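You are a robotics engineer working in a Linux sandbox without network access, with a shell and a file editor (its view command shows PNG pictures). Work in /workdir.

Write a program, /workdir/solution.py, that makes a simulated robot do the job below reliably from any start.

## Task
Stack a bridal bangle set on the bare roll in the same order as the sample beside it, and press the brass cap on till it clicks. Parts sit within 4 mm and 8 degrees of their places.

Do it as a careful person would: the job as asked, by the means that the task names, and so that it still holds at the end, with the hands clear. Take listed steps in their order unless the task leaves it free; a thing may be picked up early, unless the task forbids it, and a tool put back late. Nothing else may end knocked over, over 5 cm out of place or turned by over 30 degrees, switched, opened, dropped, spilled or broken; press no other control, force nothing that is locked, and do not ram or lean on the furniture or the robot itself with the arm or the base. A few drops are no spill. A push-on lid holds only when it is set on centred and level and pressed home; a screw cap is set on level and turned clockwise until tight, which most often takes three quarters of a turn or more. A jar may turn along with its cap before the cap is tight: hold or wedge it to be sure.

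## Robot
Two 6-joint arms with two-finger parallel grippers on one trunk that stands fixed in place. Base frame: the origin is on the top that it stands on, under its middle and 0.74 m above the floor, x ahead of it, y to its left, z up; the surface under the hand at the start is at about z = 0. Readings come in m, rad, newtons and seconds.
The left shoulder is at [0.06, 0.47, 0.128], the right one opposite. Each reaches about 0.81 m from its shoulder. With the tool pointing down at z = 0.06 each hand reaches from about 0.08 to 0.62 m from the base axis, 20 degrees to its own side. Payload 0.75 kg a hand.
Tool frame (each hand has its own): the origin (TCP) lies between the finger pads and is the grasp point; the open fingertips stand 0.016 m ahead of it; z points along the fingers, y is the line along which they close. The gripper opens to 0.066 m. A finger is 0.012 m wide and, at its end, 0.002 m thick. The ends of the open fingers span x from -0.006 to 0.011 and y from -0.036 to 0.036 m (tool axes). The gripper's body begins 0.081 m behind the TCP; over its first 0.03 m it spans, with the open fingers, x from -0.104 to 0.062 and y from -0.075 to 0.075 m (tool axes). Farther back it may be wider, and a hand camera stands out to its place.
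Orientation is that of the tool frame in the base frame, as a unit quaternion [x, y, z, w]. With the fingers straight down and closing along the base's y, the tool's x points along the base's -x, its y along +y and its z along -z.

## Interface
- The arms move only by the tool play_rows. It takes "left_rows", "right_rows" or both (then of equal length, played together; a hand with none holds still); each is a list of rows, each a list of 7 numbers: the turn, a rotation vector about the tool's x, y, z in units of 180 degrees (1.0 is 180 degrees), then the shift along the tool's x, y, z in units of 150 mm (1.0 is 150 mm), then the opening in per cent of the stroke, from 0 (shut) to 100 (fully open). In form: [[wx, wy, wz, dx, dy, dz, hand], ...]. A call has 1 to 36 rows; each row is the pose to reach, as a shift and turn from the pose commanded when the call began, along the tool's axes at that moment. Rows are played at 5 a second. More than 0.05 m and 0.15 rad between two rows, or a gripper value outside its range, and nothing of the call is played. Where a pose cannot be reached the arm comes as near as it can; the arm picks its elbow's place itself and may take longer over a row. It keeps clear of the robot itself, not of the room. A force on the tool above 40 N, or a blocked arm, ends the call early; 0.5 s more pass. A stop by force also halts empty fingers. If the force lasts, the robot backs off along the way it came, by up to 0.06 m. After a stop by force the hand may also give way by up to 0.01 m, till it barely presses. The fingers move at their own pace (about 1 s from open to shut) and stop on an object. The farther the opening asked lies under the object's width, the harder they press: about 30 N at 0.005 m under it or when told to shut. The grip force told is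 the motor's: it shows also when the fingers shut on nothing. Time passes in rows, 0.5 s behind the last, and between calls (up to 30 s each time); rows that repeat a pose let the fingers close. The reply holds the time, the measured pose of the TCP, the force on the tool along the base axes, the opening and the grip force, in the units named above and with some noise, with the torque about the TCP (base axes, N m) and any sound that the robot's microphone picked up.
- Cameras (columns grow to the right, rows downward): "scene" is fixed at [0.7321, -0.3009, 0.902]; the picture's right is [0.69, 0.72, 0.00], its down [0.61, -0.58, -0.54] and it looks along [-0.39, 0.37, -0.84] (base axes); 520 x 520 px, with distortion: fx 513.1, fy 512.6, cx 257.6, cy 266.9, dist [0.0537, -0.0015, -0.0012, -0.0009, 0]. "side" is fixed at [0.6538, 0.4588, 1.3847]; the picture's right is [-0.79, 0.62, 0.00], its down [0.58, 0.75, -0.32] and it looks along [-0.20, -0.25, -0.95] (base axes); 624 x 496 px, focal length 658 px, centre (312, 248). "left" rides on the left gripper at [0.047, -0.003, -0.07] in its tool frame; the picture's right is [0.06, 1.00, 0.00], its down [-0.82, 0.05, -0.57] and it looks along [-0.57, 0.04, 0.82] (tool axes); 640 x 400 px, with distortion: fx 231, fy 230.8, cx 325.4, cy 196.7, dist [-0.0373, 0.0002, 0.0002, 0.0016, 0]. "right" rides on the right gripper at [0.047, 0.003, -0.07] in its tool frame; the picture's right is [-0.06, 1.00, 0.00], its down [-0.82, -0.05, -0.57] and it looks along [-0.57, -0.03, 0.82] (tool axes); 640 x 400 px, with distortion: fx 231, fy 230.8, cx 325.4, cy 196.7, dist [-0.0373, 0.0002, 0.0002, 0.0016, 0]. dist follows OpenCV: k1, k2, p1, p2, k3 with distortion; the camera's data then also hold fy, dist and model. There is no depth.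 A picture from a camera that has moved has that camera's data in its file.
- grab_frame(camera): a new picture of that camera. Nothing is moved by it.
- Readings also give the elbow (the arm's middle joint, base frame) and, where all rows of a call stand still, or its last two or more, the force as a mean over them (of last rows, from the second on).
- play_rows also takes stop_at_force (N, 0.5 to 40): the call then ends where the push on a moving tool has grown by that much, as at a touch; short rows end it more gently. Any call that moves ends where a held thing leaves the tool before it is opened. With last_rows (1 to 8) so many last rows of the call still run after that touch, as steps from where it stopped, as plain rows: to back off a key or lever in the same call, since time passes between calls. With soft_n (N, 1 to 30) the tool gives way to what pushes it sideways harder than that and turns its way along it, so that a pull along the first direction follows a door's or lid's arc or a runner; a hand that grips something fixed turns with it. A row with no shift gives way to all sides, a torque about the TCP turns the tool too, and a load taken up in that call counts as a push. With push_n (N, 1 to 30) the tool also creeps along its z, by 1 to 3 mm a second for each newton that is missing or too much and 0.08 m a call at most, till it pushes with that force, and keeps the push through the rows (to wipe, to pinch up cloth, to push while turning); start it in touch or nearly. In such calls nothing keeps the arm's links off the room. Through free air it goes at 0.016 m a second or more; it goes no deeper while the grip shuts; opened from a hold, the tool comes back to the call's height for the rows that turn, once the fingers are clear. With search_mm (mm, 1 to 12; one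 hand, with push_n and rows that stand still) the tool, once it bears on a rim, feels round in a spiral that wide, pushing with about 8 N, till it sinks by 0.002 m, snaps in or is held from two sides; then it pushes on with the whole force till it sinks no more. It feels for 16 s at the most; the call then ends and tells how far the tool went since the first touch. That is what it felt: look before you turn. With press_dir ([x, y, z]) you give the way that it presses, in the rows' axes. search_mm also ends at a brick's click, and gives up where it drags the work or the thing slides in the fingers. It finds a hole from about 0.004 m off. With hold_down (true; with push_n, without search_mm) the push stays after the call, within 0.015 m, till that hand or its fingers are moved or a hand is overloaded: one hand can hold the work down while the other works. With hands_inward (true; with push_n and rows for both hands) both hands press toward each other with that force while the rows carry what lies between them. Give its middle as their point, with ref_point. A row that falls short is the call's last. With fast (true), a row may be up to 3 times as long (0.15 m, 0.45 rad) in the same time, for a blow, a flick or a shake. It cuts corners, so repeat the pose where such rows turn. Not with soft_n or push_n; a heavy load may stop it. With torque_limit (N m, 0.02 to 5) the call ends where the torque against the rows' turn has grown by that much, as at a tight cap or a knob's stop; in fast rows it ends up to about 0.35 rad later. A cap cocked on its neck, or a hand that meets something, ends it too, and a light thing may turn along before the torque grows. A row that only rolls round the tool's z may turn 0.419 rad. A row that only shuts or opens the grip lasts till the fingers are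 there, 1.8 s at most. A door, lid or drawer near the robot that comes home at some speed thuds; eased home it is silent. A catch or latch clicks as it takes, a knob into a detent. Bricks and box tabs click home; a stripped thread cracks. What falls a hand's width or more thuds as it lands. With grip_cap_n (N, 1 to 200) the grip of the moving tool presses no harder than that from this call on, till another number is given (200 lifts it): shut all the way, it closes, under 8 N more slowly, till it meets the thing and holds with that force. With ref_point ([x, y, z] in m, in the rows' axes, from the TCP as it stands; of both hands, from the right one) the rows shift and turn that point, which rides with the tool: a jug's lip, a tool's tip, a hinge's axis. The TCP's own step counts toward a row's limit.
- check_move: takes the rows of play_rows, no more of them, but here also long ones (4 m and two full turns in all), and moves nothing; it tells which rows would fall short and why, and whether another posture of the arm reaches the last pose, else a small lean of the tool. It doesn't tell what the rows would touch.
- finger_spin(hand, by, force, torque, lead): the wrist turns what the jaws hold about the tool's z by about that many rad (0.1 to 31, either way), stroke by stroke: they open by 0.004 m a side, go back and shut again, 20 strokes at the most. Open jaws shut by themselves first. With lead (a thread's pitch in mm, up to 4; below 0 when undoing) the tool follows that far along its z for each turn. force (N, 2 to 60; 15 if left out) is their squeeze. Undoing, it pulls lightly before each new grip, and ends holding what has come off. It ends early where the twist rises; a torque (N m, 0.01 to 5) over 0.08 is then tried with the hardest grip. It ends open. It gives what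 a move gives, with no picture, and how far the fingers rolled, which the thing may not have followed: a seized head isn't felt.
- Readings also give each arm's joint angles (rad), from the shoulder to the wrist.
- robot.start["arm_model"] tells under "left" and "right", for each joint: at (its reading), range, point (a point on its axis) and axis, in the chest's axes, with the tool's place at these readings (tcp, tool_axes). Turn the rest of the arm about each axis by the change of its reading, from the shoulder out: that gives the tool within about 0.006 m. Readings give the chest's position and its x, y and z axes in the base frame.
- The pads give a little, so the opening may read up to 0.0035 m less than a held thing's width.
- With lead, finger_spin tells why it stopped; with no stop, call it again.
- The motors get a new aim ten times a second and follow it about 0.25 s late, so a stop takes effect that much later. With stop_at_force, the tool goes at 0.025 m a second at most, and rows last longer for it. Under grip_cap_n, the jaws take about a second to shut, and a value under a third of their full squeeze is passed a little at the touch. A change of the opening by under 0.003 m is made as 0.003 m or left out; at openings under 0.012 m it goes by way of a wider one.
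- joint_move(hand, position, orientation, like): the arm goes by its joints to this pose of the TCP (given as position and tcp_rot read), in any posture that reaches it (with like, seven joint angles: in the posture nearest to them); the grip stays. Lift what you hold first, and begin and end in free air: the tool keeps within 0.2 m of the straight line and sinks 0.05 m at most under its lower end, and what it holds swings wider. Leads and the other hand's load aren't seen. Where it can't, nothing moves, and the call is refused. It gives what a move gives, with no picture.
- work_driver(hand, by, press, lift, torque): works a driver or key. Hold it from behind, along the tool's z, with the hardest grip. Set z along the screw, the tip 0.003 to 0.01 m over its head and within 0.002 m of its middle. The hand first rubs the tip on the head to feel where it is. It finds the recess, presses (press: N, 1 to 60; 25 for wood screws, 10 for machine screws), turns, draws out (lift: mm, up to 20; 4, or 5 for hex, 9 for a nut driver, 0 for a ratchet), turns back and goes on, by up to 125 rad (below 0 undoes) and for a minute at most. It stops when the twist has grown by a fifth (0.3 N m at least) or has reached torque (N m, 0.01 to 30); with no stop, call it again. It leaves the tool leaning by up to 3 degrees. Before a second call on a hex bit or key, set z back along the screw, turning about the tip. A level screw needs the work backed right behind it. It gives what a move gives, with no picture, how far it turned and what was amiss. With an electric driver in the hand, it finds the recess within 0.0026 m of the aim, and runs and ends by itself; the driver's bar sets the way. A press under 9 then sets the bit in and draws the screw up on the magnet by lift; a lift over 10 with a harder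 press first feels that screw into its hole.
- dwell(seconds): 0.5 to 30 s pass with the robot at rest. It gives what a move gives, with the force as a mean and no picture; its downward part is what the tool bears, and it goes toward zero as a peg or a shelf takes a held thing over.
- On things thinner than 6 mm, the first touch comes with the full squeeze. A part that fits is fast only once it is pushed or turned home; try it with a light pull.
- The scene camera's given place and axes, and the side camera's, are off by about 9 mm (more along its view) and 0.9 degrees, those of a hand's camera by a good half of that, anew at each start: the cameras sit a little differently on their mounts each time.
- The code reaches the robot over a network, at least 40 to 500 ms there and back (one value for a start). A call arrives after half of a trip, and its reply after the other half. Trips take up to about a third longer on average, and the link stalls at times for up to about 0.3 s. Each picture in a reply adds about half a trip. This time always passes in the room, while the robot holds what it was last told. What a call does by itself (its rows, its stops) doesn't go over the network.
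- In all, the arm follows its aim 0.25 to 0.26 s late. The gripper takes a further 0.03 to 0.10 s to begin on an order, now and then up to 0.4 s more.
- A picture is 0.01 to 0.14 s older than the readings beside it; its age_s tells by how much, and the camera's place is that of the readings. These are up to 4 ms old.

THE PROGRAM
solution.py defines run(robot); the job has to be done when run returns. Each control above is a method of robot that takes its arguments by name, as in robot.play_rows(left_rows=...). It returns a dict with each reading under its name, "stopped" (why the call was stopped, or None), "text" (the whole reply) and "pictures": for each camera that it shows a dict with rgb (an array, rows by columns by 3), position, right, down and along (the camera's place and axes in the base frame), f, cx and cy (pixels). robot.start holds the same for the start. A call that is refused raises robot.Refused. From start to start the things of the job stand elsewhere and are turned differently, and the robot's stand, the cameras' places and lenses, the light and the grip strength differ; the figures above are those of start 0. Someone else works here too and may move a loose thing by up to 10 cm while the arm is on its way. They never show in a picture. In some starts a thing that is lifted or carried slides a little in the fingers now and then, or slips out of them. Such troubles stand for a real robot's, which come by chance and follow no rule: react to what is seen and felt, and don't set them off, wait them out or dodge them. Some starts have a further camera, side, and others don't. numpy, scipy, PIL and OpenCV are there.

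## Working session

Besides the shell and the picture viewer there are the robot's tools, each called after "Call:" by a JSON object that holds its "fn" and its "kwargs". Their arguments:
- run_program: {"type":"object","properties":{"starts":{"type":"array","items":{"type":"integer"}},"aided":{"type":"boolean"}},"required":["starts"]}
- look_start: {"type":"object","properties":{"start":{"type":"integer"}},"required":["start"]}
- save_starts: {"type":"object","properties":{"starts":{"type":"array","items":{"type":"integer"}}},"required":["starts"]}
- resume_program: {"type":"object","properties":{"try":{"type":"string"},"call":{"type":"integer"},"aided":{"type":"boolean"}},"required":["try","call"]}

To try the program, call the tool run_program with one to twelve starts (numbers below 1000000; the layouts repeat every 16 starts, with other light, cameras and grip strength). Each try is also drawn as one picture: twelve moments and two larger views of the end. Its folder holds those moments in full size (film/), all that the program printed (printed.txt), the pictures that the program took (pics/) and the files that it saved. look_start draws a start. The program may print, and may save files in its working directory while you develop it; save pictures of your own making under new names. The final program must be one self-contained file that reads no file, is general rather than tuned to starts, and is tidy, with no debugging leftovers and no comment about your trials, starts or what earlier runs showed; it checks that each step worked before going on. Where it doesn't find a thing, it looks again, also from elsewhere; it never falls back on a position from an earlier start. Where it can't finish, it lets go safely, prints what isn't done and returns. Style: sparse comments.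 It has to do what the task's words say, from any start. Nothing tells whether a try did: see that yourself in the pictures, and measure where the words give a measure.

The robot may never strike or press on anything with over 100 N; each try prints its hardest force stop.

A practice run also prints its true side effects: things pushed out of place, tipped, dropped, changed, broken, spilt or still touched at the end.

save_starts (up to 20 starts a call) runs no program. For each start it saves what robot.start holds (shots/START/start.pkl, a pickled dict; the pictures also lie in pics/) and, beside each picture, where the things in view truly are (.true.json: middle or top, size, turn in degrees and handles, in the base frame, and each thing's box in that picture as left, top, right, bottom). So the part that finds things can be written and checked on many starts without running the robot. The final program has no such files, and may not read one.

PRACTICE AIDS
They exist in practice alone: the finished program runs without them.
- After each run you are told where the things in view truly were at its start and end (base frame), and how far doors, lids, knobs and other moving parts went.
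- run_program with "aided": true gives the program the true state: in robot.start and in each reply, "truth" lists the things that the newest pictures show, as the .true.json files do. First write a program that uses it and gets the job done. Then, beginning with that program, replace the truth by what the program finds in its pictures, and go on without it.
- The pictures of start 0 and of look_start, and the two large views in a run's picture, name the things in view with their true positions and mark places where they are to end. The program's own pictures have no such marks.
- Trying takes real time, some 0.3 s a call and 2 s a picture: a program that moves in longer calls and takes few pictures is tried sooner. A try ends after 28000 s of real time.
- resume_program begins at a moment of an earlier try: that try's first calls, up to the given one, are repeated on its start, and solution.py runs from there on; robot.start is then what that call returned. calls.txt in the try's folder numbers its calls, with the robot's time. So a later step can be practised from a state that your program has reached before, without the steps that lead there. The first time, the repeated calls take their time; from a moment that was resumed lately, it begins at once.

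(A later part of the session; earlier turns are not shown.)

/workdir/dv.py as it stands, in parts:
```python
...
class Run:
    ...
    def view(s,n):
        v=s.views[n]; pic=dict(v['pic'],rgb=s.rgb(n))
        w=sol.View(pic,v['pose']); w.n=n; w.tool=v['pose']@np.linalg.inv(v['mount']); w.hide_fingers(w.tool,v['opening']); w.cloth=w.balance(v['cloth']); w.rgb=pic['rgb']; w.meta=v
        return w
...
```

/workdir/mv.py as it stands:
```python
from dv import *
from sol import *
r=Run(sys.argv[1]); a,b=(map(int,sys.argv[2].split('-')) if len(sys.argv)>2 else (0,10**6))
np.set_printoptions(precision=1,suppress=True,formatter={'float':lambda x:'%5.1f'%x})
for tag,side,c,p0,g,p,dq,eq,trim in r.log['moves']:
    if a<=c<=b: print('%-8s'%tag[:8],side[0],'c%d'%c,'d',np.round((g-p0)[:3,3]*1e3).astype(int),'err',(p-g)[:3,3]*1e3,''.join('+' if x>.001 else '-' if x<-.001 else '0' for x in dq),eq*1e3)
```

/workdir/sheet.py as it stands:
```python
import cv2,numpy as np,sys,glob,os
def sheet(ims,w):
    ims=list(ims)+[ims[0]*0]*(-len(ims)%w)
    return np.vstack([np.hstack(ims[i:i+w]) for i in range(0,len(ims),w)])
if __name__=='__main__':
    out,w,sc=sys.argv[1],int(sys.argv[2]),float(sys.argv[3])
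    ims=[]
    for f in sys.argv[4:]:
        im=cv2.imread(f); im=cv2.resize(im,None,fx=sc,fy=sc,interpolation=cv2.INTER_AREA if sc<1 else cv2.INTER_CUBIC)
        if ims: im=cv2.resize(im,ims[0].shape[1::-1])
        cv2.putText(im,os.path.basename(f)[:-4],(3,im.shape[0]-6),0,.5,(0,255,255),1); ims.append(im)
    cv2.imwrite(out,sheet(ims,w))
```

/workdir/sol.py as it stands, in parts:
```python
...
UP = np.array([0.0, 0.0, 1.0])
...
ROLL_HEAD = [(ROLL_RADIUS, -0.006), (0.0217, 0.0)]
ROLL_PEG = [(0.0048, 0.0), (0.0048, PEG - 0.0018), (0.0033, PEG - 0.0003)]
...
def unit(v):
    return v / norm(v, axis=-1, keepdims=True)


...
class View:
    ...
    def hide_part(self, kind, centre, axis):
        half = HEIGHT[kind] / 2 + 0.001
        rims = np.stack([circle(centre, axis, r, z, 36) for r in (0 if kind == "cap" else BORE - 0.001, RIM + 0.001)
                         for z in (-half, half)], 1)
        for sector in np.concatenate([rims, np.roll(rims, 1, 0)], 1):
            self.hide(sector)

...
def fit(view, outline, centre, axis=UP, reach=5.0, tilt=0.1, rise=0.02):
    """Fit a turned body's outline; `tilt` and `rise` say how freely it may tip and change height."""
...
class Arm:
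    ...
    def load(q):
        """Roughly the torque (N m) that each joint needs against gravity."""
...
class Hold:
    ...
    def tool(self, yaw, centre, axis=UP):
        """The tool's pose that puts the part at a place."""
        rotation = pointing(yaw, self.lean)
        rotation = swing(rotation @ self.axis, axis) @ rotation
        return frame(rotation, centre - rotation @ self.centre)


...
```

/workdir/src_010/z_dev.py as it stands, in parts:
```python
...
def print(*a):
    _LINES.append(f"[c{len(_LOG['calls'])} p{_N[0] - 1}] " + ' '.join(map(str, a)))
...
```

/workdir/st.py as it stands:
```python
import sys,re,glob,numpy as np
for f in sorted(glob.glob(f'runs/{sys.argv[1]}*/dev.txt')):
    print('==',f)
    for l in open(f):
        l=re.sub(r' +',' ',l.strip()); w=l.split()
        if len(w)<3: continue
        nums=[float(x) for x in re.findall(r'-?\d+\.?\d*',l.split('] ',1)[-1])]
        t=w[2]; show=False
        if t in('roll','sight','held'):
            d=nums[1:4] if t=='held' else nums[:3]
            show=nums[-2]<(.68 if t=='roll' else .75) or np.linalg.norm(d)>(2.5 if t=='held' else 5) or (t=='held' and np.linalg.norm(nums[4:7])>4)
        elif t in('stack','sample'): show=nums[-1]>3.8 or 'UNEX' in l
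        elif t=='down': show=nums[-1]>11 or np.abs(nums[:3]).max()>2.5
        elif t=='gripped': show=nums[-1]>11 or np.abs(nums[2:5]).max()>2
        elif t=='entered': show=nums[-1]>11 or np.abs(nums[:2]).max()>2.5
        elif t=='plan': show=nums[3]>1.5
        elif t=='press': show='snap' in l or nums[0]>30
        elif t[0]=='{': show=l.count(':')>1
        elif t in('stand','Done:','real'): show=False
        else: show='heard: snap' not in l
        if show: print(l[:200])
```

View /workdir/v/o.png

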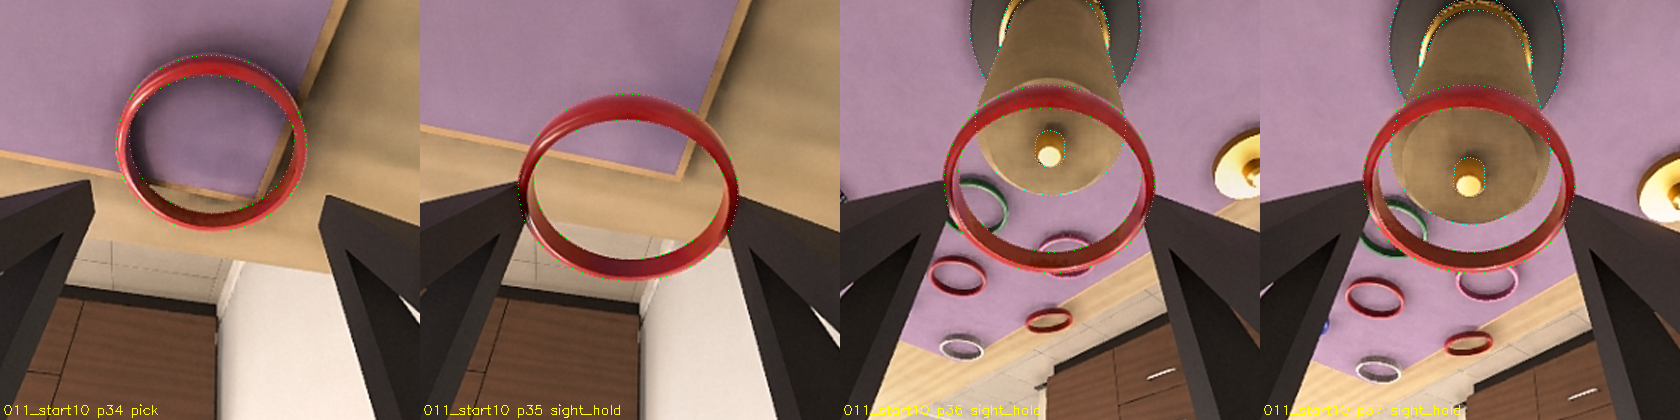

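```bash
cd /workdir && python3 st.py 011 | grep -v "NOTE\|stopped" | cut -c1-150
```

```text
== runs/011_start1/dev.txt
[c84 p34] gripped 0.0578 32.8 [0.6707 0.2061 0.0037] 12.5
[c141 p55] gripped 0.0591 33.0 [ 0.2216 0.1382 -0.7616] 11.1
[c251 p94] held white 0.0591 [ 0.2157 0.0084 -0.1964] [-0.0061 5.5132 -0.0563] 0.97 0.58
[c321 p114] press 25 [-0.3964 0.9232 0.091 ] [-0.4, -0.8, 24.7] snap
== runs/011_start10/dev.txt
[c90 p36] held red 0.0578 [0.8292 0.0109 4.9822] [-0.8151 -2.5136 0.1592] 0.94 0.9
== runs/011_start11/dev.txt
[c53 p23] {'gold': 1, 'white': 1} [0.5181 0.326 0.0155] <beaded gold bangle err [ 3.1 -4. 0.5] tilt 0>
[c105 p41] sight white [ 1.2473 3.5047 -0.274 ] [0.3628 0.3935 0.0142] [0.3059 0.0007 0.9521] 0.02 1.0
[c105 p41] Trying again: the white bangle is not where it was.
[c108 p42] new gold [0.2335 0.2114 0.0168] 0.73 0.08 <sample bangle set err [-12.5 -13.6 -68.2] tilt 0>
[c108 p42] new white [0.2761 0.4321 0.0141] 0.97 0.15 <carved white bangle err [ 3.1 -2.9 0.1] tilt 0>
[c130 p51] held white 0.0585 [ 0.0278 -0.0528 0.0214] [ 0.5918 4.8051 -0.2336] 0.9 0.56
[c170 p65] Trying again: the green bangle caught on the roll's head.
[c176 p66] new green [ 0.2684 -0.0752 0.0134] 1.0 0.17 <green bangle err [ 1.4 -1.2 0.4] tilt 0>
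[c210 p78] gripped 0.0585 33.0 [-0.0604 -0.3751 -0.9819] 11.1
[c212 p79] held black 0.0581 [ 1.2407 -0.062 -0.8615] [-0.1843 -6.0373 0.0451] 0.9 0.84
[c369 p130] press 20 [-1.1336 -0.0537 0.5231] [1.0, -2.1, 14.5] snap
== runs/011_start12/dev.txt
[c55 p24] sample right [0.2265 0.258 0.1391] 0.87 gorewhregrblblgrrewhrego 4.26
[c85 p34] gripped 0.058 33.0 [-0.0757 -2.1399 -0.6246] 8.4
[c211 p76] sight green [-3.2686 7.8625 0.9389] [0.3491 0.3313 0.0134] [0.001 0.0001 1. ] 0.01 1.0
[c211 p76] Trying again: the green bangle is not where it was.
[c214 p77] new green [0.2873 0.3508 0.0133] 0.98 0.14 <green bangle err [-6.7 1.8 0.3] tilt 0>
[c242 p87] stack gorewhregrblblgr 4.17
[c263 p94] stack gorewhregrblblgrre 4.3
[c282 p101] stack gorewhregrblblgrrewh 4.19
[c301 p108] stack gorewhregrblblgrrewhre 4.92
[c322 p115] stack gorewhregrblblgrrewhrego 4.77
[c340 p120] press 14 [-0.2951 -0.0027 0.3148] [1.6, -3.3, 19.4] snap
[c346 p121] stack gorewhregrblblgrrewhrego 4.81
== runs/011_start13/dev.txt
[c109 p41] gripped 0.0592 32.9 [ 0.3745 0.4534 -0.4983] 11.6
[c117 p45] held white 0.0592 [ 0.1777 0.0512 -0.3673] [0.14 4.4489 0.0032] 0.91 0.67
[c126 p47] new red [0.3125 0.1868 0.0132] 0.87 0.79 <red bangle err [-4.5 -0.2 0.2] tilt 0>
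[c126 p47] sight red [-1.6706 -7.4292 1.2743] [0.3562 0.2283 0.0149] [0.1553 0.0099 0.9878] 0.07 1.0
[c126 p47] Trying again: the red bangle is not where it was.
[c162 p60] gripped 0.0582 33.4 [-1.2494 -0.1784 -0.703 ] 11.7
[c186 p68] held black 0.0591 [ 2.0231 -0.0289 -0.9062] [-0.4065 -5.0116 0.0995] 0.91 0.87
[c343 p119] Trying again: the cap did not click.
[c349 p120] new cap [ 0.2673 -0.0664 0.0172] 0.74 0.18 <brass roll cap err [-3.7 4.6 -3.8] tilt 0>
[c375 p128] press 14 [-0.3519 0.6615 2.0072] [-1.2, 1.4, 19.0] snap
== runs/011_start14/dev.txt
[c53 p23] {'gold': 3, 'white': 1} [0.5013 0.3293 0.0149] <beaded gold bangle err [ 3.3 4.3 -0.1] tilt 0>
[c102 p40] new white [0.4111 0.4473 0.0225] 0.79 0.74 <carved white bangle err [-6.9 5.3 8.5] tilt 0>
[c102 p40] sight white [ 7.1776 0.9773 -8.076 ] [0.3688 0.4131 0.006 ] [-0.3702 -0.0457 0.9278] 0.07 1.0
[c102 p40] Trying again: the white bangle is not where it was.
[c182 p68] held black 0.0588 [ 2.033 -0.0055 -0.2214] [-0.1893 -4.9869 0.0463] 0.94 0.85
[c243 p89] gripped 0.058 31.4 [-0.0856 -0.0349 -0.9142] 11.4
[c263 p96] gripped 0.0592 30.5 [ 1.1779 -2.0027 -0.6401] 6.1
[c290 p107] held red 0.0592 [-0.0853 -0.0459 -0.1528] [ 0.2003 -4.5603 -0.096 ] 0.95 0.72
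[c291 p107] down [-0.321 1.5146 3.0172] -0.017 [-6.1, -9.8, -2.2]
[c335 p120] press 14 [-0.7577 1.5906 0.6114] [-0.1, 0.5, 20.3] snap
== runs/011_start15/dev.txt
[c125 p48] gripped 0.059 29.1 [ 0.3132 1.9597 -0.3149] 11.7
[c185 p69] gripped 0.059 28.4 [-0.5362 -0.8275 0.1125] 12.5
[c255 p95] held white 0.059 [ 0.2557 -0.0745 -0.155 ] [ 0.2337 6.5343 -0.034 ] 0.96 0.55
[c276 p102] held red 0.0583 [-0.0349 0.0271 0.0835] [ 0.7569 4.3294 -0.19 ] 0.9 0.6
[c326 p115] press 25 [-0.6058 1.8319 -0.0905] [2.8, -4.1, 26.2] snap
== runs/011_start2/dev.txt
[c92 p38] held red 0.0592 [ 0.1286 -0.0039 -0.2109] [-0.4269 7.9133 0.0679] 0.96 0.66
[c93 p38] down [-1.4775 4.5143 3.8164] -0.0729 [1.1, 4.3, 5.0]
[c111 p45] held white 0.0592 [ 0.1571 0.025 -0.2058] [-0.313 5.6533 0.0683] 0.9 0.62
[c131 p52] held red 0.059 [-0.1487 0.023 0.3362] [ 1.0861 7.8725 -0.2567] 0.92 0.61
[c133 p52] down [-0.4024 -8.2933 54.6545] -0.0727 [-1.2, 0.4, 1.7]
[c152 p59] held green 0.0592 [ 0.2194 -0.0628 -0.1367] [ 0.8316 14.3518 -0.2058] 0.95 0.5
[c153 p59] Trying again: the green bangle caught on the roll's head.
[c159 p60] new green [0.4244 0.0332 0.0131] 1.0 0.14 <green bangle err [-4.6 -0.8 0.1] tilt 0>
[c219 p81] held black 0.059 [ 1.6278 0.0533 -0.3749] [ 0.2375 -5.2058 -0.0581] 0.95 0.88
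[c259 p95] gripped 0.058 24.5 [-0.2499 0.058 0.1562] 11.3
[c267 p99] held red 0.058 [ 0.0128 -0.0106 -0.4105] [-0.0087 4.3864 -0.0101] 0.91 0.69
[c320 p116] gripped 0.058 25.4 [-1.2191 -0.7857 -0.6718] 12.5
[c344 p125] roll [ 0.5104 0.1995 -0.0304] [ 0.3114 -0.0246 0.137 ] 0.66 0.4
[c351 p126] press 14 [-1.3106 -0.2372 0.2337] [-1.1, -1.4, 14.0] snap
[c356 p127] stack gorewhregrblblgrrewhrego 3.83
== runs/011_start3/dev.txt
[c163 p60] stack gorewhregr 4.1
[c170 p62] gripped 0.0592 33.4 [-1.0267 -0.1097 -1.1675] 12.6
[c172 p63] held black 0.0592 [ 0.926 -0.0587 -1.3291] [-0.3983 -4.8102 0.0975] 0.93 0.83
[c184 p67] stack gorewhregrbl 3.83
[c200 p73] held black 0.0583 [ 0.2159 0. -0.1092] [-1.1435 7.848 0.3538] 0.98 0.55
[c227 p81] stack gorewhregrblblgr 4.1
[c249 p88] stack gorewhregrblblgrre 4.26
[c270 p95] stack gorewhregrblblgrrewh 4.51
[c289 p102] stack gorewhregrblblgrrewhre 4.64
[c310 p109] stack gorewhregrblblgrrewhrego 4.77
[c329 p114] press 14 [-1.0358 0.4185 -0.2664] [-1.8, 1.6, 16.5] snap
[c335 p115] stack gorewhregrblblgrrewhrego 4.6
== runs/011_start4/dev.txt
[c53 p23] {'cap': 7, 'white': 1, 'gold': 1} [0.4608 0.0069 0.0129] <brass roll cap err [ 0.8 3.9 -8.1] tilt 0>
[c53 p23] {'cap': 2, 'gold': 3} [0.5085 0.3171 0.0146] <beaded gold bangle err [-1.5 5.1 0.6] tilt 16>
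[c91 p38] held red 0.0587 [ 0.0397 0.0691 -0.1054] [-1.0575 7.7461 0.2747] 0.9 0.55
[c110 p45] held white 0.0582 [0.1801 0.072 0.0289] [-1.5363 8.9946 0.3976] 0.94 0.53
[c179 p69] sight black [-2.2466 -0.3127 3.037 ] [ 0.2483 -0.1966 0.0164] [ 0.0031 -0.1523 0.9883] 0.07 1.0
[c179 p69] Trying again: the black bangle is not where it was.
[c182 p70] new black [ 0.342 -0.1711 0.0137] 0.89 0.12 <studded black bangle err [ 2. 3.9 -0.3] tilt 0>
[c203 p79] Trying again: the black bangle caught on the roll's head.
[c209 p80] new black [ 0.3295 -0.0686 0.0136] 0.96 0.14 <studded black bangle err [ 1.5 4.4 -0.4] tilt 0>
[c335 p125] stack gorewhregrblblgrrewhrego 3.86
[c355 p130] press 14 [-0.9287 0.768 1.0524] [-3.5, 6.1, 15.5] snap
[c361 p131] stack gorewhregrblblgrrewhrego 4.11
== runs/011_start8/dev.txt
[c156 p59] held green 0.0587 [-0.5589 -0.0201 -0.8353] [ 0.6152 4.0115 -0.1642] 0.73 0.58
[c169 p62] gripped 0.0588 32.8 [-0.2673 -2.7365 -0.5208] 10.3
[c229 p82] sight red [-0.8999 -3.6971 0.4204] [0.3573 0.1942 0.0154] [0.0184 0.1117 0.9936] 0.72 1.0
[c231 p83] sight red [ 2.4138 -3.4728 -4.1242] [0.3597 0.1907 0.0112] [-0.0042 0.0045 1. ] 0.81 1.0
[c272 p97] gripped 0.0587 33.5 [-0.0072 0.5321 0.1739] 11.2
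[c285 p102] stack gorewhregrblblgrrewhre 3.84
[c306 p109] stack gorewhregrblblgrrewhrego 4.07
[c327 p114] press 25 [-0.2418 0.0738 0.0959] [0.2, 1.3, 23.4] snap
[c333 p115] stack gorewhregrblblgrrewhrego 4.12
== runs/011_start9/dev.txt
[c137 p53] held red 0.0585 [0.2021 0.0536 0.6319] [ 0.2715 5.3771 -0.1183] 0.91 0.65
[c219 p81] held green 0.059 [-0.5416 0.0946 -0.6381] [ 0.5557 3.523 -0.1355] 0.73 0.59
[c281 p102] down [ 0.3398 1.0275 13.2629] -0.017 [-0.8, -1.4, -2.3]
[c326 p115] press 14 [ 0.5107 -0.7383 0.1006] [2.4, -1.9, 15.8] snap
```

```bash
cd /workdir && grep -h "NOTE" runs/011*/dev.txt | grep -v "heard: snap" | cut -c1-150; echo; grep "p5[0-3]\]\|p5[89]\]" runs/011_start2/dev.txt | cut -c1-130; python3 mv.py 011_start2 126-134; echo; grep "p6[3-5]\]" runs/011_start11/dev.txt| cut -c1-130; python3 mv.py 011_start11 163-170;echo; grep "p7[7-9]\]" runs/011_start4/dev.txt| cut -c1-130;python3 mv.py 011_start4 197-203; echo; grep "p11[6-9]\]" runs/011_start13/dev.txt| cut -c1-130; python3 mv.py 011_start13 334-343; echo;  grep "p10[12]\]" runs/011_start9/dev.txt| cut -c1-130; python3 mv.py 011_start9 276-282
```

```text
[c93 p37] NOTE play_rows stopped in row 7 (left hand): the held thing left the tool; the commanded pose is now the measured one ['stopped in row 7 (le
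[c95 p37] NOTE play_rows stopped in row 13 (left hand): the force on the tool passed its limit at 56 N (the readings are from after the stop); the com
[c96 p37] NOTE joint_move None ['stops so far: 1, the hardest at 56 N']
[c97 p37] NOTE play_rows stopped in row 5 (left hand): the force on the tool passed its limit at 60 N (the readings are from after the stop); the comm
[c98 p37] NOTE joint_move None ['stops so far: 2, the hardest at 60 N']
[c99 p37] NOTE play_rows stopped in row 11 (left hand): the arm was blocked; the commanded pose is now the measured one ['stops so far: 3, the hardest
[c100 p37] NOTE joint_move None ['stops so far: 3, the hardest at 60 N']

[c127 p50] held red 0.059 [0.0266 0.0435 0.0373] [-0.1523 -0.5577  0.0345] 0.9 0.86
[c127 p50] roll [-0.6574  0.4168 -1.2646] [ 0.3128 -0.0209  0.1354] 0.83 0.81
[c129 p51] held red 0.059 [ 0.1401 -0.0458 -0.3637] [-0.0464  0.4203  0.0112] 0.91 0.86
[c129 p51] roll [ 0.3044 -0.4294 -0.5598] [ 0.3132 -0.0213  0.1348] 0.85 0.81
[c131 p52] held red 0.059 [-0.1487  0.023   0.3362] [ 1.0861  7.8725 -0.2567] 0.92 0.61
[c131 p52] entered [ 0.7084 -0.7123 -5.3634] [ 0.0837 -0.1157  0.9898] 5.9
[c133 p52] down [-0.4024 -8.2933 54.6545] -0.0727 [-1.2, 0.4, 1.7]
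[c138 p53] roll [-2.2045 -3.0222  1.6082] [ 0.3109 -0.0244  0.1364] 0.75 1.0
[c138 p53] stack gorewhre 2.23 
[c138 p53] plan green [ 0.3539 -0.1554  0.0133] 0.02 right 0.24 0.82
[c150 p58] held green 0.0592 [ 0.063   0.0188 -0.1153] [ 0.055   0.1504 -0.0136] 0.92 0.9
[c150 p58] roll [ 0.1818  0.2569 -0.2797] [ 0.3109 -0.0245  0.1358] 0.86 0.76
[c152 p59] held green 0.0592 [ 0.2194 -0.0628 -0.1367] [ 0.8316 14.3518 -0.2058] 0.95 0.5
[c152 p59] entered [ 0.5699  1.3558 -7.102 ] [0.105  0.2227 0.9692] 5.9
[c153 p59] Trying again: the green bangle caught on the roll's head.
travel   l c126 d [-216 -330  118] err [  0.6  -0.1  -0.2] ---++- [ -0.2   1.6  -4.0  -2.2   5.6   3.1]
travel   l c128 d [ -1   0 -19] err [  0.0  -0.3   0.8] 0++--+ [ -0.4   1.0   0.3   1.9   1.5  -0.8]
thread   l c130 d [  0   0 -20] err [  0.5  -1.0   1.1] 0-+0-0 [ -1.1  -7.6  17.1   2.8 -13.0  -1.0]
thread   l c133 d [ -2   3 -67] err [ -1.0  -7.0  54.7] --++-- [  4.7  85.6  21.1   9.1  -9.2  -4.6]

[c165 p63] held green 0.0592 [ 0.125   0.0561 -0.0472] [-0.1263  0.3218  0.0533] 0.9 0.89
[c165 p63] roll [-0.0443  0.0157 -0.8427] [0.3247 0.0635 0.1356] 0.87 0.4
[c167 p64] held green 0.0592 [ 0.0197 -0.0016 -0.1854] [ 0.0978  0.0132 -0.0417] 0.84 0.89
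[c167 p64] roll [-0.0351  0.0944  0.0424] [0.3247 0.0636 0.1357] 0.84 0.52
[c169 p65] held green 0.0592 [-0.0798 -0.1378  0.2944] [ 0.4471 -0.1332 -0.1906] 0.86 0.54
[c169 p65] entered [  0.04    -1.5775 -12.4575] [-0.0013  0.0063  1.    ] 3.3
[c170 p65] Trying again: the green bangle caught on the roll's head.
travel   r c164 d [-41 131 116] err [  0.4  -1.1  -0.8] ++-0+- [  0.9  -0.8   0.3   1.7  -5.0  -3.7]
travel   r c166 d [  0   1 -18] err [ -0.2  -0.3   0.5] +-+--- [ -2.1  -3.2   8.4   6.6 -10.5  -6.9]
thread   r c168 d [  0   0 -19] err [ -0.4  -1.5  -6.0] --++-- [ -0.3   1.5 -21.2   3.1  14.8  -4.4]
thread   r c170 d [ 0  0 35] err [  1.2   0.2  -0.6] 00-0+0 [  3.3  -5.6   8.4  -5.2  -5.0   3.8]

[c198 p77] held black 0.0591 [ 0.0152 -0.0633 -0.0182] [-0.0544  0.0746  0.0133] 0.95 0.86
[c198 p77] roll [-0.2344 -0.4442 -0.4517] [0.3152 0.0316 0.137 ] 0.91 0.71
[c200 p78] held black 0.0591 [-0.0118  0.01    0.0178] [-0.0041 -0.0209  0.0009] 0.95 0.86
[c200 p78] roll [-0.0042  0.3958 -0.1005] [0.3152 0.032  0.1369] 0.86 0.76
[c202 p79] held black 0.0591 [ 0.0195  0.0688 -0.0774] [ 0.0655  0.2183 -0.0148] 0.95 0.72
[c202 p79] entered [ 0.092   0.0783 -0.5301] [-0.0003 -0.0042  1.    ] 3.0
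[c203 p79] Trying again: the black bangle caught on the roll's head.
travel   r c197 d [-25 206 115] err [  1.1   0.3  -0.4] ++-++- [  1.2  -3.4   4.6   0.5  -0.6  -2.5]
travel   r c199 d [ -1  -1 -18] err [ -0.4  -1.4   0.1] +-+0-- [  2.3   7.4 -12.4  -5.3   4.9   0.2]
thread   r c201 d [  0   2 -18] err [ -0.4  -0.6   5.3] +++--0 [  0.5   7.7   3.4  -1.8  -5.9   1.9]
thread   r c203 d [ 0  0 35] err [ -0.2  -0.2  -0.2] 0+-0+0 [ -0.7   0.3  -0.9   1.5  -0.7  -1.2]

[c328 p116] sight cap [-0.2543 -0.2588 -0.3066] [0.515  0.0919 0.0124] [ 0.3083 -0.0082  0.9512] 0.98 1.0
[c331 p116] gripped 0.0164 32.6 [-0.1104  0.0095  0.4858] 0.6
[c333 p117] held cap 0.0164 [0.1275 0.1564 0.2078] [-0.25   -0.0799  0.1302] 0.99 0.8
[c335 p118] held cap 0.0164 [-0.0844 -0.0465 -0.2019] [ 0.1487 -0.3432 -0.0753] 1.0 0.8
[c335 p118] roll [1.8954 1.3717 0.0558] [0.309  0.0964 0.1361] 0.86 0.32
[c337 p119] held cap 0.0164 [ 0.1804 -0.0425  0.0895] [ 0.0866  0.5178 -0.0455] 0.98 0.8
[c337 p119] roll [-0.0059  0.0207  0.2489] [0.309  0.0964 0.1363] 0.8 0.16
[c339 p119] press 0 [ 1.9835 -3.0768  7.9588] [3.2, -5.1, 11.7] 
[c340 p119] press 8 [ 1.8023 -3.169   7.2678] [2.7, -3.7, 15.5] 
[c341 p119] press 14 [ 1.9001 -3.2696  6.8649] [3.2, -6.5, 20.4] 
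[c343 p119] Trying again: the cap did not click.
travel   l c334 d [-215    3  143] err [ -0.2  -0.0  -1.8] --++-+ [  1.0  -2.5  -1.8  -1.8   0.5   8.5]
travel   l c336 d [  2   1 -31] err [  0.4   0.2   0.8] ++++-+ [ -2.5   2.7  -1.9   4.5   3.6  -7.7]
approach l c338 d [ 0  0 -8] err [  0.5  -0.9   0.6] -+++-- [ -1.8  -0.4   1.0   5.7   4.1  -6.7]
press_ca l c343 d [-2  3 13] err [ -1.1   1.8  -2.8] +---+0 [ -3.1   1.0  -8.3   8.8  -0.5  -8.1]

[c277 p101] held red 0.058 [-0.0155  0.0304 -0.0139] [ 0.0492 -0.0258 -0.021 ] 0.89 0.84
[c277 p101] roll [ 1.2593  1.065  -0.9756] [0.3208 0.0687 0.1374] 0.8 0.65
[c279 p102] held red 0.058 [ 0.1002 -0.0199 -0.334 ] [-0.0661  2.315   0.0291] 0.92 0.65
[c279 p102] entered [ 0.6286  1.6194 -2.7448] [0.0185 0.0325 0.9993] 8.6
[c281 p102] down [ 0.3398  1.0275 13.2629] -0.017 [-0.8, -1.4, -2.3]
travel   r c276 d [ -2  -2 -16] err [  0.8  -0.2   1.5] +-+0-- [  1.1  -2.3   9.3   0.5  -8.3  -6.0]
thread   r c278 d [  1   1 -21] err [  0.3   0.9   3.1] 0+++-- [ -1.0  -3.5  16.2   2.5 -11.8  -5.8]
thread   r c281 d [  0  -1 -14] err [  0.2   0.7  13.3] 0-++-- [ -0.3  19.7   3.2  -0.0   2.0  -0.6]
```

```bash
cd /workdir && cat > cl.py <<'E'
from dv import *
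r=Run(sys.argv[1]); a,b=map(int,sys.argv[2].split('-'))
np.set_printoptions(precision=1,suppress=True,formatter={'float':lambda x:'%6.1f'%x})
for i in range(a-1,b):
    n,k,rep=r.log['calls'][i]
    if n=='grab_frame': side=k['camera']
    elif n=='joint_move': side=k['hand']
    else: side=[x for x in k if x.endswith('rows')][0][:-5]
    q=np.array(rep[side+'_joint angles'])[[0,1,3,4,5,6]]
    print('c%d'%(i+1),n[:5],side[0],'t%.1f'%rep['clock'],np.array(rep[side+'_position'])*1e3,q*1e3,np.array(rep[side+'_wrist_force']),rep[side+'_opening'],(len(k[side+'_rows']),np.array(k[side+'_rows'][-1][3:6])*150) if n=='play_rows' else np.array(k['position'])*1e3 if n=='joint_move' else '')
E
python3 cl.py 011_start2 128-136; python3 cl.py 011_start9 276-283; python3 cl.py 011_start11 164-169; python3 - <<'E'
from dv import *
np.set_printoptions(precision=1,suppress=True,formatter={'float':lambda x:'%5.1f'%x})
for run,c0 in (('011_start11',166),('011_start4',199),('011_start2',128),('011_start9',276)):
    r=Run(run)
    for m in r.log['moves']:
        if m[2]==c0: print(run,m[-1].ravel()*1e3)
print(r.log['calls'][279][2]['text'])
E
```

```text
c128 play_ l t282.6 [ 317.7  -26.0  164.1] [1096.0  567.0  972.0  -14.0 1361.0   37.0] [   1.5   -2.2    4.0] 0.059 (5, array([  10.0,   -3.0,   39.4]))
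c276 play_ r t619.9 [ 321.0   67.6  167.7] [1103.0  618.0  906.0   49.0 1230.0   -7.0] [   8.2   16.4    3.3] 0.058 (5, array([   3.3,    0.5,   -7.2]))
c164 play_ r t391.5 [ 324.0   64.9  180.8] [1114.0  618.0  862.0   -3.0 1274.0  -10.0] [  -5.9  -12.7   -3.9] 0.0592 (22, array([-110.6,  112.3,  -54.9]))
011_start11 [  3.0  -1.3  -3.5   1.3  -1.6   1.9  -1.5   2.9   1.5  -4.4   0.4   2.4]
011_start4 [  1.6   2.4   3.5   2.9   2.0   3.6  -0.2  -2.1   0.1  -3.9  -2.3  -1.7]
011_start2 [ -0.1   1.9  -1.2   1.0   1.7   1.2  -0.9   0.0  -0.7  -1.6   1.8  -2.7]
011_start9 [  2.9  -4.5   1.1   0.8  -2.1   4.6   0.1   0.8   4.1  -4.2  -2.9  -0.1]
clock: 625.1
left_position: [0.3376, 0.4815, 0.263]
left_tcp_rot: [-0.002, 0.999, 0.044, -0.005]
left_wrist_force: [-0.2, 0.8, 0.2]
left_torque: [0.01, 0.01, -0.01]
left_opening: 0.066
left_finger_force: 0.0
left_joint angles: [0.023, -0.257, 0.0, 1.733, -0.087, 1.679, 0.016]
left_elbow: [0.0409, 0.47, 0.433]
right_position: [0.3222, 0.0688, 0.1491]
right_tcp_rot: [-0.509, 0.83, 0.136, 0.18]
right_wrist_force: [3.0, 6.4, 2.9]
right_torque: [-0.27, 0.11, -0.01]
right_opening: 0.058
right_finger_force: 20.0
right_joint angles: [1.105, 0.571, 0.0, 1.066, 0.047, 1.051, -0.01]
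right_elbow: [0.155, -0.28, 0.3479]
right joints allow a turn about the tool's z of: [2.967, -2.967]
chest position: [-0.0, -0.0001, 0.1279]
chest axes: [[1.0, 0.0, 0.0], [0.0, 1.0, 0.0], [0.0, 0.0, 1.0]]Traceback (most recent call last):
  File "/workdir/cl.py", line 9, in <module>
    q=np.array(rep[side+'_joint angles'])[[0,1,3,4,5,6]]
               ~~~^^^^^^^^^^^^^^^^^^^^^^
KeyError: 'left_joint angles'
Traceback (most recent call last):
  File "/workdir/cl.py", line 9, in <module>
    q=np.array(rep[side+'_joint angles'])[[0,1,3,4,5,6]]
               ~~~^^^^^^^^^^^^^^^^^^^^^^
KeyError: 'right_joint angles'
Traceback (most recent call last):
  File "/workdir/cl.py", line 9, in <module>
    q=np.array(rep[side+'_joint angles'])[[0,1,3,4,5,6]]
               ~~~^^^^^^^^^^^^^^^^^^^^^^
KeyError: 'right_joint angles'
```

```bash
cd /workdir && sed -i "s/    if n=='grab_frame': side=k\['camera'\]/    if n=='grab_frame': print('c%d grab'%(i+1),np.array(rep['pictures'][k['camera']]['position'])*1e3); continue/" cl.py
python3 cl.py 011_start2 128-136; python3 cl.py 011_start9 276-283; python3 cl.py 011_start11 164-169; python3 - <<'E'
from dv import *
r=Run('011_start2'); print(r.log['calls'][131][2].keys()); print(r.log['calls'][130][2].keys()); print(np.array(r.log['calls'][131][1]['left_rows'])*[180,180,180,150,150,150,1])
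print([l for l in r.log['calls'][131][2]['text'].split('\n') if l.startswith('left')])
E
```

```text
c128 play_ l t282.6 [ 317.7  -26.0  164.1] [1096.0  567.0  972.0  -14.0 1361.0   37.0] [   1.5   -2.2    4.0] 0.059 (5, array([  10.0,   -3.0,   39.4]))
c129 grab [ 284.9   26.8  220.3]
c130 play_ l t285.4 [ 318.6  -27.1  145.6] [1096.0  572.0 1026.0  -12.0 1300.0   35.0] [   1.9   -3.0    5.9] 0.059 (8, array([   4.1,    0.8,   18.7]))
c131 grab [ 285.8   26.1  201.6]
c132 play_ l t288.9 [ 315.6  -31.8  134.1] [1110.0  424.0 1368.0  -35.0  866.0   52.0] [  -2.8    3.3   25.9] 0.058 (12, array([  12.2,   -2.9,   43.4]))
c133 joint l t289.9 [ 315.1  -31.3  133.7] [1108.0  424.0 1370.0  -33.0  869.0   52.0] [  -1.2    0.4    1.7] 0.058 [ 316.8  -33.3  151.3]
c134 play_ l t291.4 [ 315.3  -31.4  134.0] [1108.0  424.0 1370.0  -33.0  867.0   52.0] [  -1.9    2.1   -1.1] 0.066 (3, array([   0.0,    0.0,   -0.0]))
c135 play_ l t293.6 [ 316.7  -24.0  182.3] [1105.0  440.0 1154.0  -38.0 1162.0   44.0] [  -5.0   11.1   -3.9] 0.066 (7, array([ -14.6,    6.3,  -38.0]))
c136 play_ l t299.4 [ 342.9  472.6  261.2] [   3.0 -258.0 1737.0  -17.0 1649.0   42.0] [  -4.6   -1.4   -4.4] 0.066 (25, array([ 361.0,  269.0, -228.8]))
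c276 play_ r t619.9 [ 321.0   67.6  167.7] [1103.0  618.0  906.0   49.0 1230.0   -7.0] [   8.2   16.4    3.3] 0.058 (5, array([   3.3,    0.5,   -7.2]))
c277 grab [ 288.8    5.6  214.0]
c278 play_ r t623.0 [ 322.0   69.6  150.3] [1105.0  625.0  953.0   45.0 1173.0   -7.0] [   0.7    1.2    8.6] 0.058 (8, array([  16.8,   -4.1,   44.4]))
c279 grab [ 289.8    7.7  196.1]
c280 play_ r t625.1 [ 322.2   68.8  149.1] [1105.0  571.0 1066.0   47.0 1051.0  -10.0] [   3.0    6.4    2.9] 0.058 (5, array([  -5.8,    0.3,  -15.8]))
c281 joint r t626.0 [ 322.2   68.8  149.0] [1105.0  571.0 1068.0   47.0 1049.0  -10.0] [  -0.8   -1.4   -2.3] 0.058 [ 322.1   70.1  168.5]
c282 play_ r t627.4 [ 322.4   68.7  149.2] [1105.0  571.0 1066.0   45.0 1051.0  -10.0] [   0.9    0.1   -0.7] 0.066 (3, array([   0.0,    0.0,    0.0]))
c283 play_ r t629.3 [ 321.7   69.0  180.7] [1105.0  590.0  922.0   45.0 1201.0  -12.0] [  -4.8   -7.9   -2.8] 0.066 (6, array([ -11.4,    1.1,  -20.6]))
c164 play_ r t391.5 [ 324.0   64.9  180.8] [1114.0  618.0  862.0   -3.0 1274.0  -10.0] [  -5.9  -12.7   -3.9] 0.0592 (22, array([-110.6,  112.3,  -54.9]))
c165 grab [ 290.7    4.1  227.3]
c166 play_ r t394.2 [ 323.5   65.7  163.2] [1117.0  609.0  935.0  -10.0 1203.0   -5.0] [   7.6   14.9    3.1] 0.0592 (5, array([   2.1,    0.2,   -3.4]))
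c167 grab [ 289.7    4.7  208.9]
c168 play_ r t397.2 [ 323.4   64.5  138.6] [1114.0  606.0 1023.0   -2.0 1119.0   -9.0] [   1.6    3.0    3.3] 0.0592 (7, array([  17.6,   -0.4,   42.1]))
c169 grab [ 289.8    3.2  184.2]
dict_keys(['stopped', 'text', 'clock', 'left_position', 'left_tcp_rot', 'left_wrist_force', 'left_torque', 'left_opening', 'left_finger_force', 'left_joint angles', 'left_elbow', 'right_position', 'right_tcp_rot', 'right_wrist_force', 'right_torque', 'right_opening', 'right_finger_force', 'right_joint angles', 'right_elbow', "left joints allow a turn about the tool's z of", 'chest position', 'chest axes', 'truth', 'pictures'])
dict_keys(['stopped', 'text', 'taken', 'truth', 'pictures'])
[[  0.2488  -2.0235   0.0062  -5.5978  -1.4631 -22.1966   0.    ]
 [  0.1603  -2.9012   0.0696  -3.6861  -1.5893 -14.7978   0.    ]
 [  0.0733  -3.7793   0.1316  -1.7653  -1.7246  -7.453    0.    ]
 [ -0.0122  -4.6577   0.1922   0.165   -1.8686  -0.1615   0.    ]
 [ -0.0963  -5.5365   0.2515   2.1052  -2.0213   7.0771   0.    ]
 [ -0.1791  -6.4155   0.3097   4.0558  -2.1823  14.2632   0.    ]
 [ -0.2605  -7.2947   0.3669   6.0171  -2.3518  21.3971   0.    ]
 [ -0.3406  -8.1742   0.423    7.9898  -2.5295  28.4791   0.    ]
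 [ -0.4194  -9.0538   0.4782   9.9745  -2.7156  35.5095   0.    ]
 [ -0.4776  -9.7137   0.519   11.4712  -2.8606  40.7485   0.    ]
 [ -0.5064 -10.0436   0.5392  12.2222  -2.9349  43.3573   0.    ]
 [ -0.5064 -10.0436   0.5392  12.2222  -2.9349  43.3573   0.    ]]
['left_position: [0.3156, -0.0318, 0.1341]', 'left_tcp_rot: [0.496, 0.835, -0.118, 0.209]', 'left_wrist_force: [-2.8, 3.3, 25.9]', 'left_torque: [0.17, 0.19, 0.03]', 'left_opening: 0.058', 'left_finger_force: 22.7', 'left_joint angles: [1.11, 0.424, 0.0, 1.368, -0.035, 0.866, 0.052]', 'left_elbow: [0.1389, 0.3109, 0.3771]', "left joints allow a turn about the tool's z of: [2.967, -2.967]"]
```

```bash
cd /workdir && cat > t7.py <<'E'
from dv import *
from sol import *
import os
np.set_printoptions(formatter={'float':lambda x:'%5.1f'%x})
out=[]
for d in sorted(glob.glob('runs/01[01]_*')):
    r=Run(d[5:]); F=r.log['fits']
    ns=[int(l.split(']')[0].split('p')[1]) for l in open(r.dir+'/dev.txt') if 'entered' in l]
    for i,f in enumerate(F):
        if f['n'] in ns:
            g=[g for g in F[:i] if g['tag']=='sight_roll'][-1]; ref=g['r'][0]; kind=f['what'][1][0]
            h=[h for h in F[:i] if h['n']==g['n'] and h['tag']=='sight_hold'][0]
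            v=r.view(f['n']); c,a=f['r'][:2]
            head=fit(v,partial(turned_outline,[ROLL_HEAD[1:],ROLL_PEG]),ref,tilt=.0005,rise=.003,reach=6)
            ex=unit(np.cross(v.tool[:3,1],-UP)); ey=np.cross(-UP,ex); B=np.array([ex,ey,UP])
            w=r.view(g['n']); w.hide_part(kind,*h['r'][:2]); ol=partial(turned_outline,*g['what'][1])
            alt=[fit(w,ol,ref,tilt=t,rise=z,reach=4) for t,z in((.0005,.003),(.01,.0005),(.01,.003))]
            out.append(dict(run=d[5:],n=f['n'],kind=kind,side=v.meta['side'],off=B@(c-ref),head=B@(head.centre-ref),q=head.quality,tilt=B@(a-f['a0']),alt=[B@(x.centre-ref) for x in alt],altt=B@alt[2].axis,z=ref[2],lean=np.arccos(-v.tool[2,2])))
pickle.dump(out,open('t7.pkl','wb'))
E
python3 t7.py; cat > t8.py <<'E'
import pickle,numpy as np
np.set_printoptions(linewidth=200,formatter={'float':lambda x:'%5.1f'%x})
O=pickle.load(open('t7.pkl','rb'))
for run in sorted({o['run'] for o in O}):
  for side in ('left','right'):
    X=[o for o in O if o['run']==run and o['side']==side]
    if X: print('%-12s'%run,side[0],len(X),'off',np.mean([o['off'] for o in X],0)*1e3,'head',np.median([o['head'] for o in X],0)*1e3,'%.2f'%np.mean([o['q'] for o in X]),'alt',np.mean([o['alt'][2] for o in X],0)*1e3,'z%.1f'%(np.mean([o['z'] for o in X])*1e3),'tilt',np.degrees([o['tilt'][0] for o in X]))
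T=np.degrees([o['tilt'][0] for o in O])
for name,f in dict(off=lambda o:o['off'],head=lambda o:o['off']-o['head'],a0=lambda o:o['off']-o['alt'][0],a1=lambda o:o['off']-o['alt'][1],a2=lambda o:o['off']-o['alt'][2]).items():
    x=np.array([f(o)[0] for o in O])*1e3; i=np.argsort(x); print(name,'%.2f'%np.corrcoef(x,T)[0,1],[(round(float(x[j].mean()),1),round(float(T[j].mean()),1)) for j in np.array_split(i,8)])
E
python3 t8.py
```

```text
010_start0   l 11 off [  0.6  -0.5  -6.2] head [ -0.7  -0.2  -0.2] 0.96 alt [  0.1  -0.0   0.1] z136.9 tilt [ -0.1  -0.6  -0.3  -0.7  -0.5  -0.4  -0.2  -0.8  -0.3   1.1  -0.3]
010_start0   r 1 off [  2.2  -0.3  -5.5] head [ -1.9  -0.0   0.7] 0.95 alt [ -0.0  -0.0  -0.0] z135.4 tilt [  0.8]
010_start5   l 10 off [ -0.0  -0.6  -6.1] head [ -1.3   0.2  -0.7] 0.97 alt [  0.1   0.1   0.1] z137.2 tilt [ -0.1  -0.4  -0.2  -0.4  -0.4   0.0  -3.6  -0.3  -0.1  -2.8]
010_start5   r 2 off [  0.2  -0.3  -5.3] head [ -3.1   0.5  -1.1] 0.94 alt [  0.1  -0.0   0.0] z137.1 tilt [  0.2  -0.4]
010_start6   l 9 off [  0.4  -0.5  -6.0] head [ -1.0   0.0  -0.6] 0.98 alt [  0.1   0.0   0.1] z136.4 tilt [ -0.1  -0.2  -0.8  -2.3  -0.5  -0.2  -0.1  -0.3  -0.2]
010_start6   r 3 off [  0.7   0.6  -6.4] head [ -2.0  -0.3  -1.1] 0.95 alt [ -0.3  -0.1  -0.0] z136.2 tilt [  1.4  -0.1  -0.6]
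010_start7   l 6 off [  0.4  -0.7  -6.7] head [ -0.8  -0.2  -0.6] 0.94 alt [  0.0  -0.2  -0.0] z136.5 tilt [  0.0   0.3  -0.1  -0.4  -0.1  -0.1]
010_start7   r 6 off [  0.9   0.5  -6.4] head [ -1.2  -0.1  -0.7] 0.86 alt [ -0.0  -0.1  -0.0] z137.0 tilt [ -0.4  -0.1  -0.3  -0.3  -0.1  -0.1]
011_start1   l 7 off [  0.4  -0.6  -5.6] head [ -0.9  -0.3  -0.4] 0.96 alt [  0.0  -0.2  -0.1] z136.1 tilt [ -0.1  -0.4  -1.1  -0.5  -5.5  -0.2  -0.3]
011_start1   r 5 off [  0.5   0.5  -7.0] head [ -1.0  -0.1  -0.5] 0.83 alt [  0.0   0.1   0.0] z136.3 tilt [ -0.3  -0.4  -0.8  -0.3  -0.2]
011_start10  l 1 off [ -0.4   0.5  -4.9] head [ -0.9   0.2  -0.6] 0.99 alt [  0.3  -0.0   0.3] z137.0 tilt [ -1.0]
011_start11  l 8 off [  0.3  -0.1  -5.8] head [ -0.6  -0.1  -0.3] 0.94 alt [ -0.0  -0.2  -0.1] z134.8 tilt [ -0.1  -0.8  -3.2  -0.4  -3.9  -0.7  -0.1  -0.4]
011_start11  r 5 off [  0.4   0.2  -8.0] head [ -1.2  -0.2  -0.4] 0.87 alt [ -0.1  -0.1   0.0] z135.8 tilt [ -4.8  -0.8   0.1  -0.3  -0.4]
011_start12  l 10 off [  0.0  -0.0  -6.2] head [ -1.1   0.1  -0.8] 0.96 alt [ -0.0   0.1  -0.0] z136.2 tilt [ -0.1  -0.6  -0.3  -0.4  -0.6  -0.3  -0.3  -0.1  -0.1  -0.3]
011_start12  r 2 off [ -1.3   0.1  -6.4] head [ -4.5  -0.4  -1.5] 0.84 alt [  0.3  -0.0   0.3] z138.9 tilt [ -0.1  -0.2]
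011_start13  l 10 off [ -0.3  -0.2  -6.2] head [ -0.6   0.1  -0.2] 0.96 alt [  0.2   0.1   0.1] z137.0 tilt [ -0.0  -2.7  -4.4  -1.4  -0.3  -0.2  -3.6  -0.4  -2.3  -0.4]
011_start13  r 2 off [ -0.1  -0.8  -5.6] head [ -2.7   0.0  -1.2] 0.87 alt [ -0.3   0.2  -0.1] z135.6 tilt [  0.1   0.1]
011_start14  l 7 off [ -0.2  -0.2  -5.7] head [ -0.6   0.1  -0.2] 0.96 alt [  0.2   0.1   0.2] z137.0 tilt [ -0.5  -0.4  -1.0  -0.9  -0.2  -1.1  -0.3]
011_start14  r 5 off [  0.7   0.2  -6.3] head [ -2.1  -0.1  -0.7] 0.87 alt [ -0.3   0.1  -0.1] z137.0 tilt [ -0.2  -0.3  -0.1   0.0   4.6]
011_start15  l 7 off [ -0.0  -0.1  -5.9] head [ -0.8  -0.0  -0.4] 0.97 alt [  0.2  -0.0   0.2] z136.4 tilt [ -1.9  -0.0  -0.2  -0.2  -6.5  -4.3  -0.1]
011_start15  r 5 off [  0.3  -0.8  -6.6] head [ -1.0  -0.0  -0.7] 0.84 alt [ -0.0   0.0  -0.0] z135.9 tilt [ -0.6  -0.2  -0.6  -0.1  -0.3]
011_start2   l 7 off [  0.1   0.2  -6.8] head [ -0.8  -0.2  -0.6] 0.96 alt [  0.2  -0.2   0.2] z134.9 tilt [ -0.2  -7.9  -0.6  -0.3  -0.6  -1.6   0.1]
011_start2   r 6 off [ -0.7  -0.4  -5.8] head [ -1.2  -0.1  -0.6] 0.90 alt [  0.1   0.0   0.0] z136.0 tilt [ -7.9  -5.7 -14.4  -0.3  -4.4  -0.2]
011_start3   l 10 off [  0.1   0.4  -6.0] head [ -0.8   0.1  -0.6] 0.96 alt [  0.2  -0.1   0.1] z136.0 tilt [ -2.6  -0.2  -0.1  -0.0  -0.3  -0.5  -7.8  -0.6  -0.3  -1.7]
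011_start3   r 2 off [ -0.3   0.4  -7.8] head [ -3.2  -0.2  -0.9] 0.92 alt [  0.2  -0.1   0.3] z137.9 tilt [ -0.1   0.3]
011_start4   l 7 off [  0.0  -0.0  -5.6] head [ -0.5   0.0  -0.0] 0.98 alt [  0.6  -0.0   0.5] z137.1 tilt [ -1.7  -7.7  -9.0  -3.8  -0.4  -0.6  -0.2]
011_start4   r 6 off [ -0.6  -0.2  -3.9] head [ -1.3  -0.2  -0.7] 0.93 alt [  0.0   0.1   0.0] z137.0 tilt [ -2.7  -0.3  -0.2  -3.9  -0.5  -0.3]
011_start8   l 9 off [  0.2  -0.5  -5.7] head [ -0.8   0.2   0.0] 0.97 alt [  0.1   0.1  -0.0] z136.2 tilt [ -0.2  -0.5  -0.2  -4.0  -0.3  -0.5  -0.8  -0.5  -0.3]
011_start8   r 3 off [  0.4  -0.4  -7.6] head [ -1.3  -0.3  -0.5] 0.88 alt [ -0.2  -0.2  -0.1] z137.9 tilt [ -0.0  -0.1  -0.1]
011_start9   l 8 off [  0.5  -0.4  -6.0] head [ -1.7   0.2  -1.2] 0.97 alt [ -0.3   0.1  -0.2] z136.7 tilt [ -0.1  -0.3  -0.2  -0.5  -0.3  -3.5  -0.8  -0.1]
011_start9   r 4 off [ -0.9  -0.2  -4.3] head [ -1.9  -0.3  -1.1] 0.97 alt [ -0.2  -0.1  -0.1] z137.3 tilt [ -5.4  -0.3  -0.1  -2.3]
off 0.34 [(-1.0, -2.6), (-0.4, -1.3), (-0.2, -1.1), (0.0, -0.7), (0.2, -0.4), (0.5, -1.0), (0.7, -0.6), (1.2, -0.4)]
head 0.46 [(0.0, -3.1), (0.5, -1.6), (0.8, -1.2), (1.1, -1.1), (1.4, -0.6), (1.6, -0.5), (2.0, -0.2), (3.0, 0.1)]
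a0 0.31 [(-1.0, -2.7), (-0.4, -1.2), (-0.2, -1.2), (0.0, -0.6), (0.3, -0.8), (0.5, -0.8), (0.8, -0.3), (1.3, -0.6)]
a1 0.31 [(-1.1, -2.7), (-0.6, -1.1), (-0.3, -1.2), (-0.1, -1.2), (0.2, -0.9), (0.5, -0.3), (0.8, -0.3), (1.3, -0.5)]
a2 0.31 [(-1.2, -2.9), (-0.6, -0.9), (-0.3, -1.2), (-0.1, -1.2), (0.2, -0.9), (0.5, -0.3), (0.8, -0.4), (1.4, -0.5)]
```

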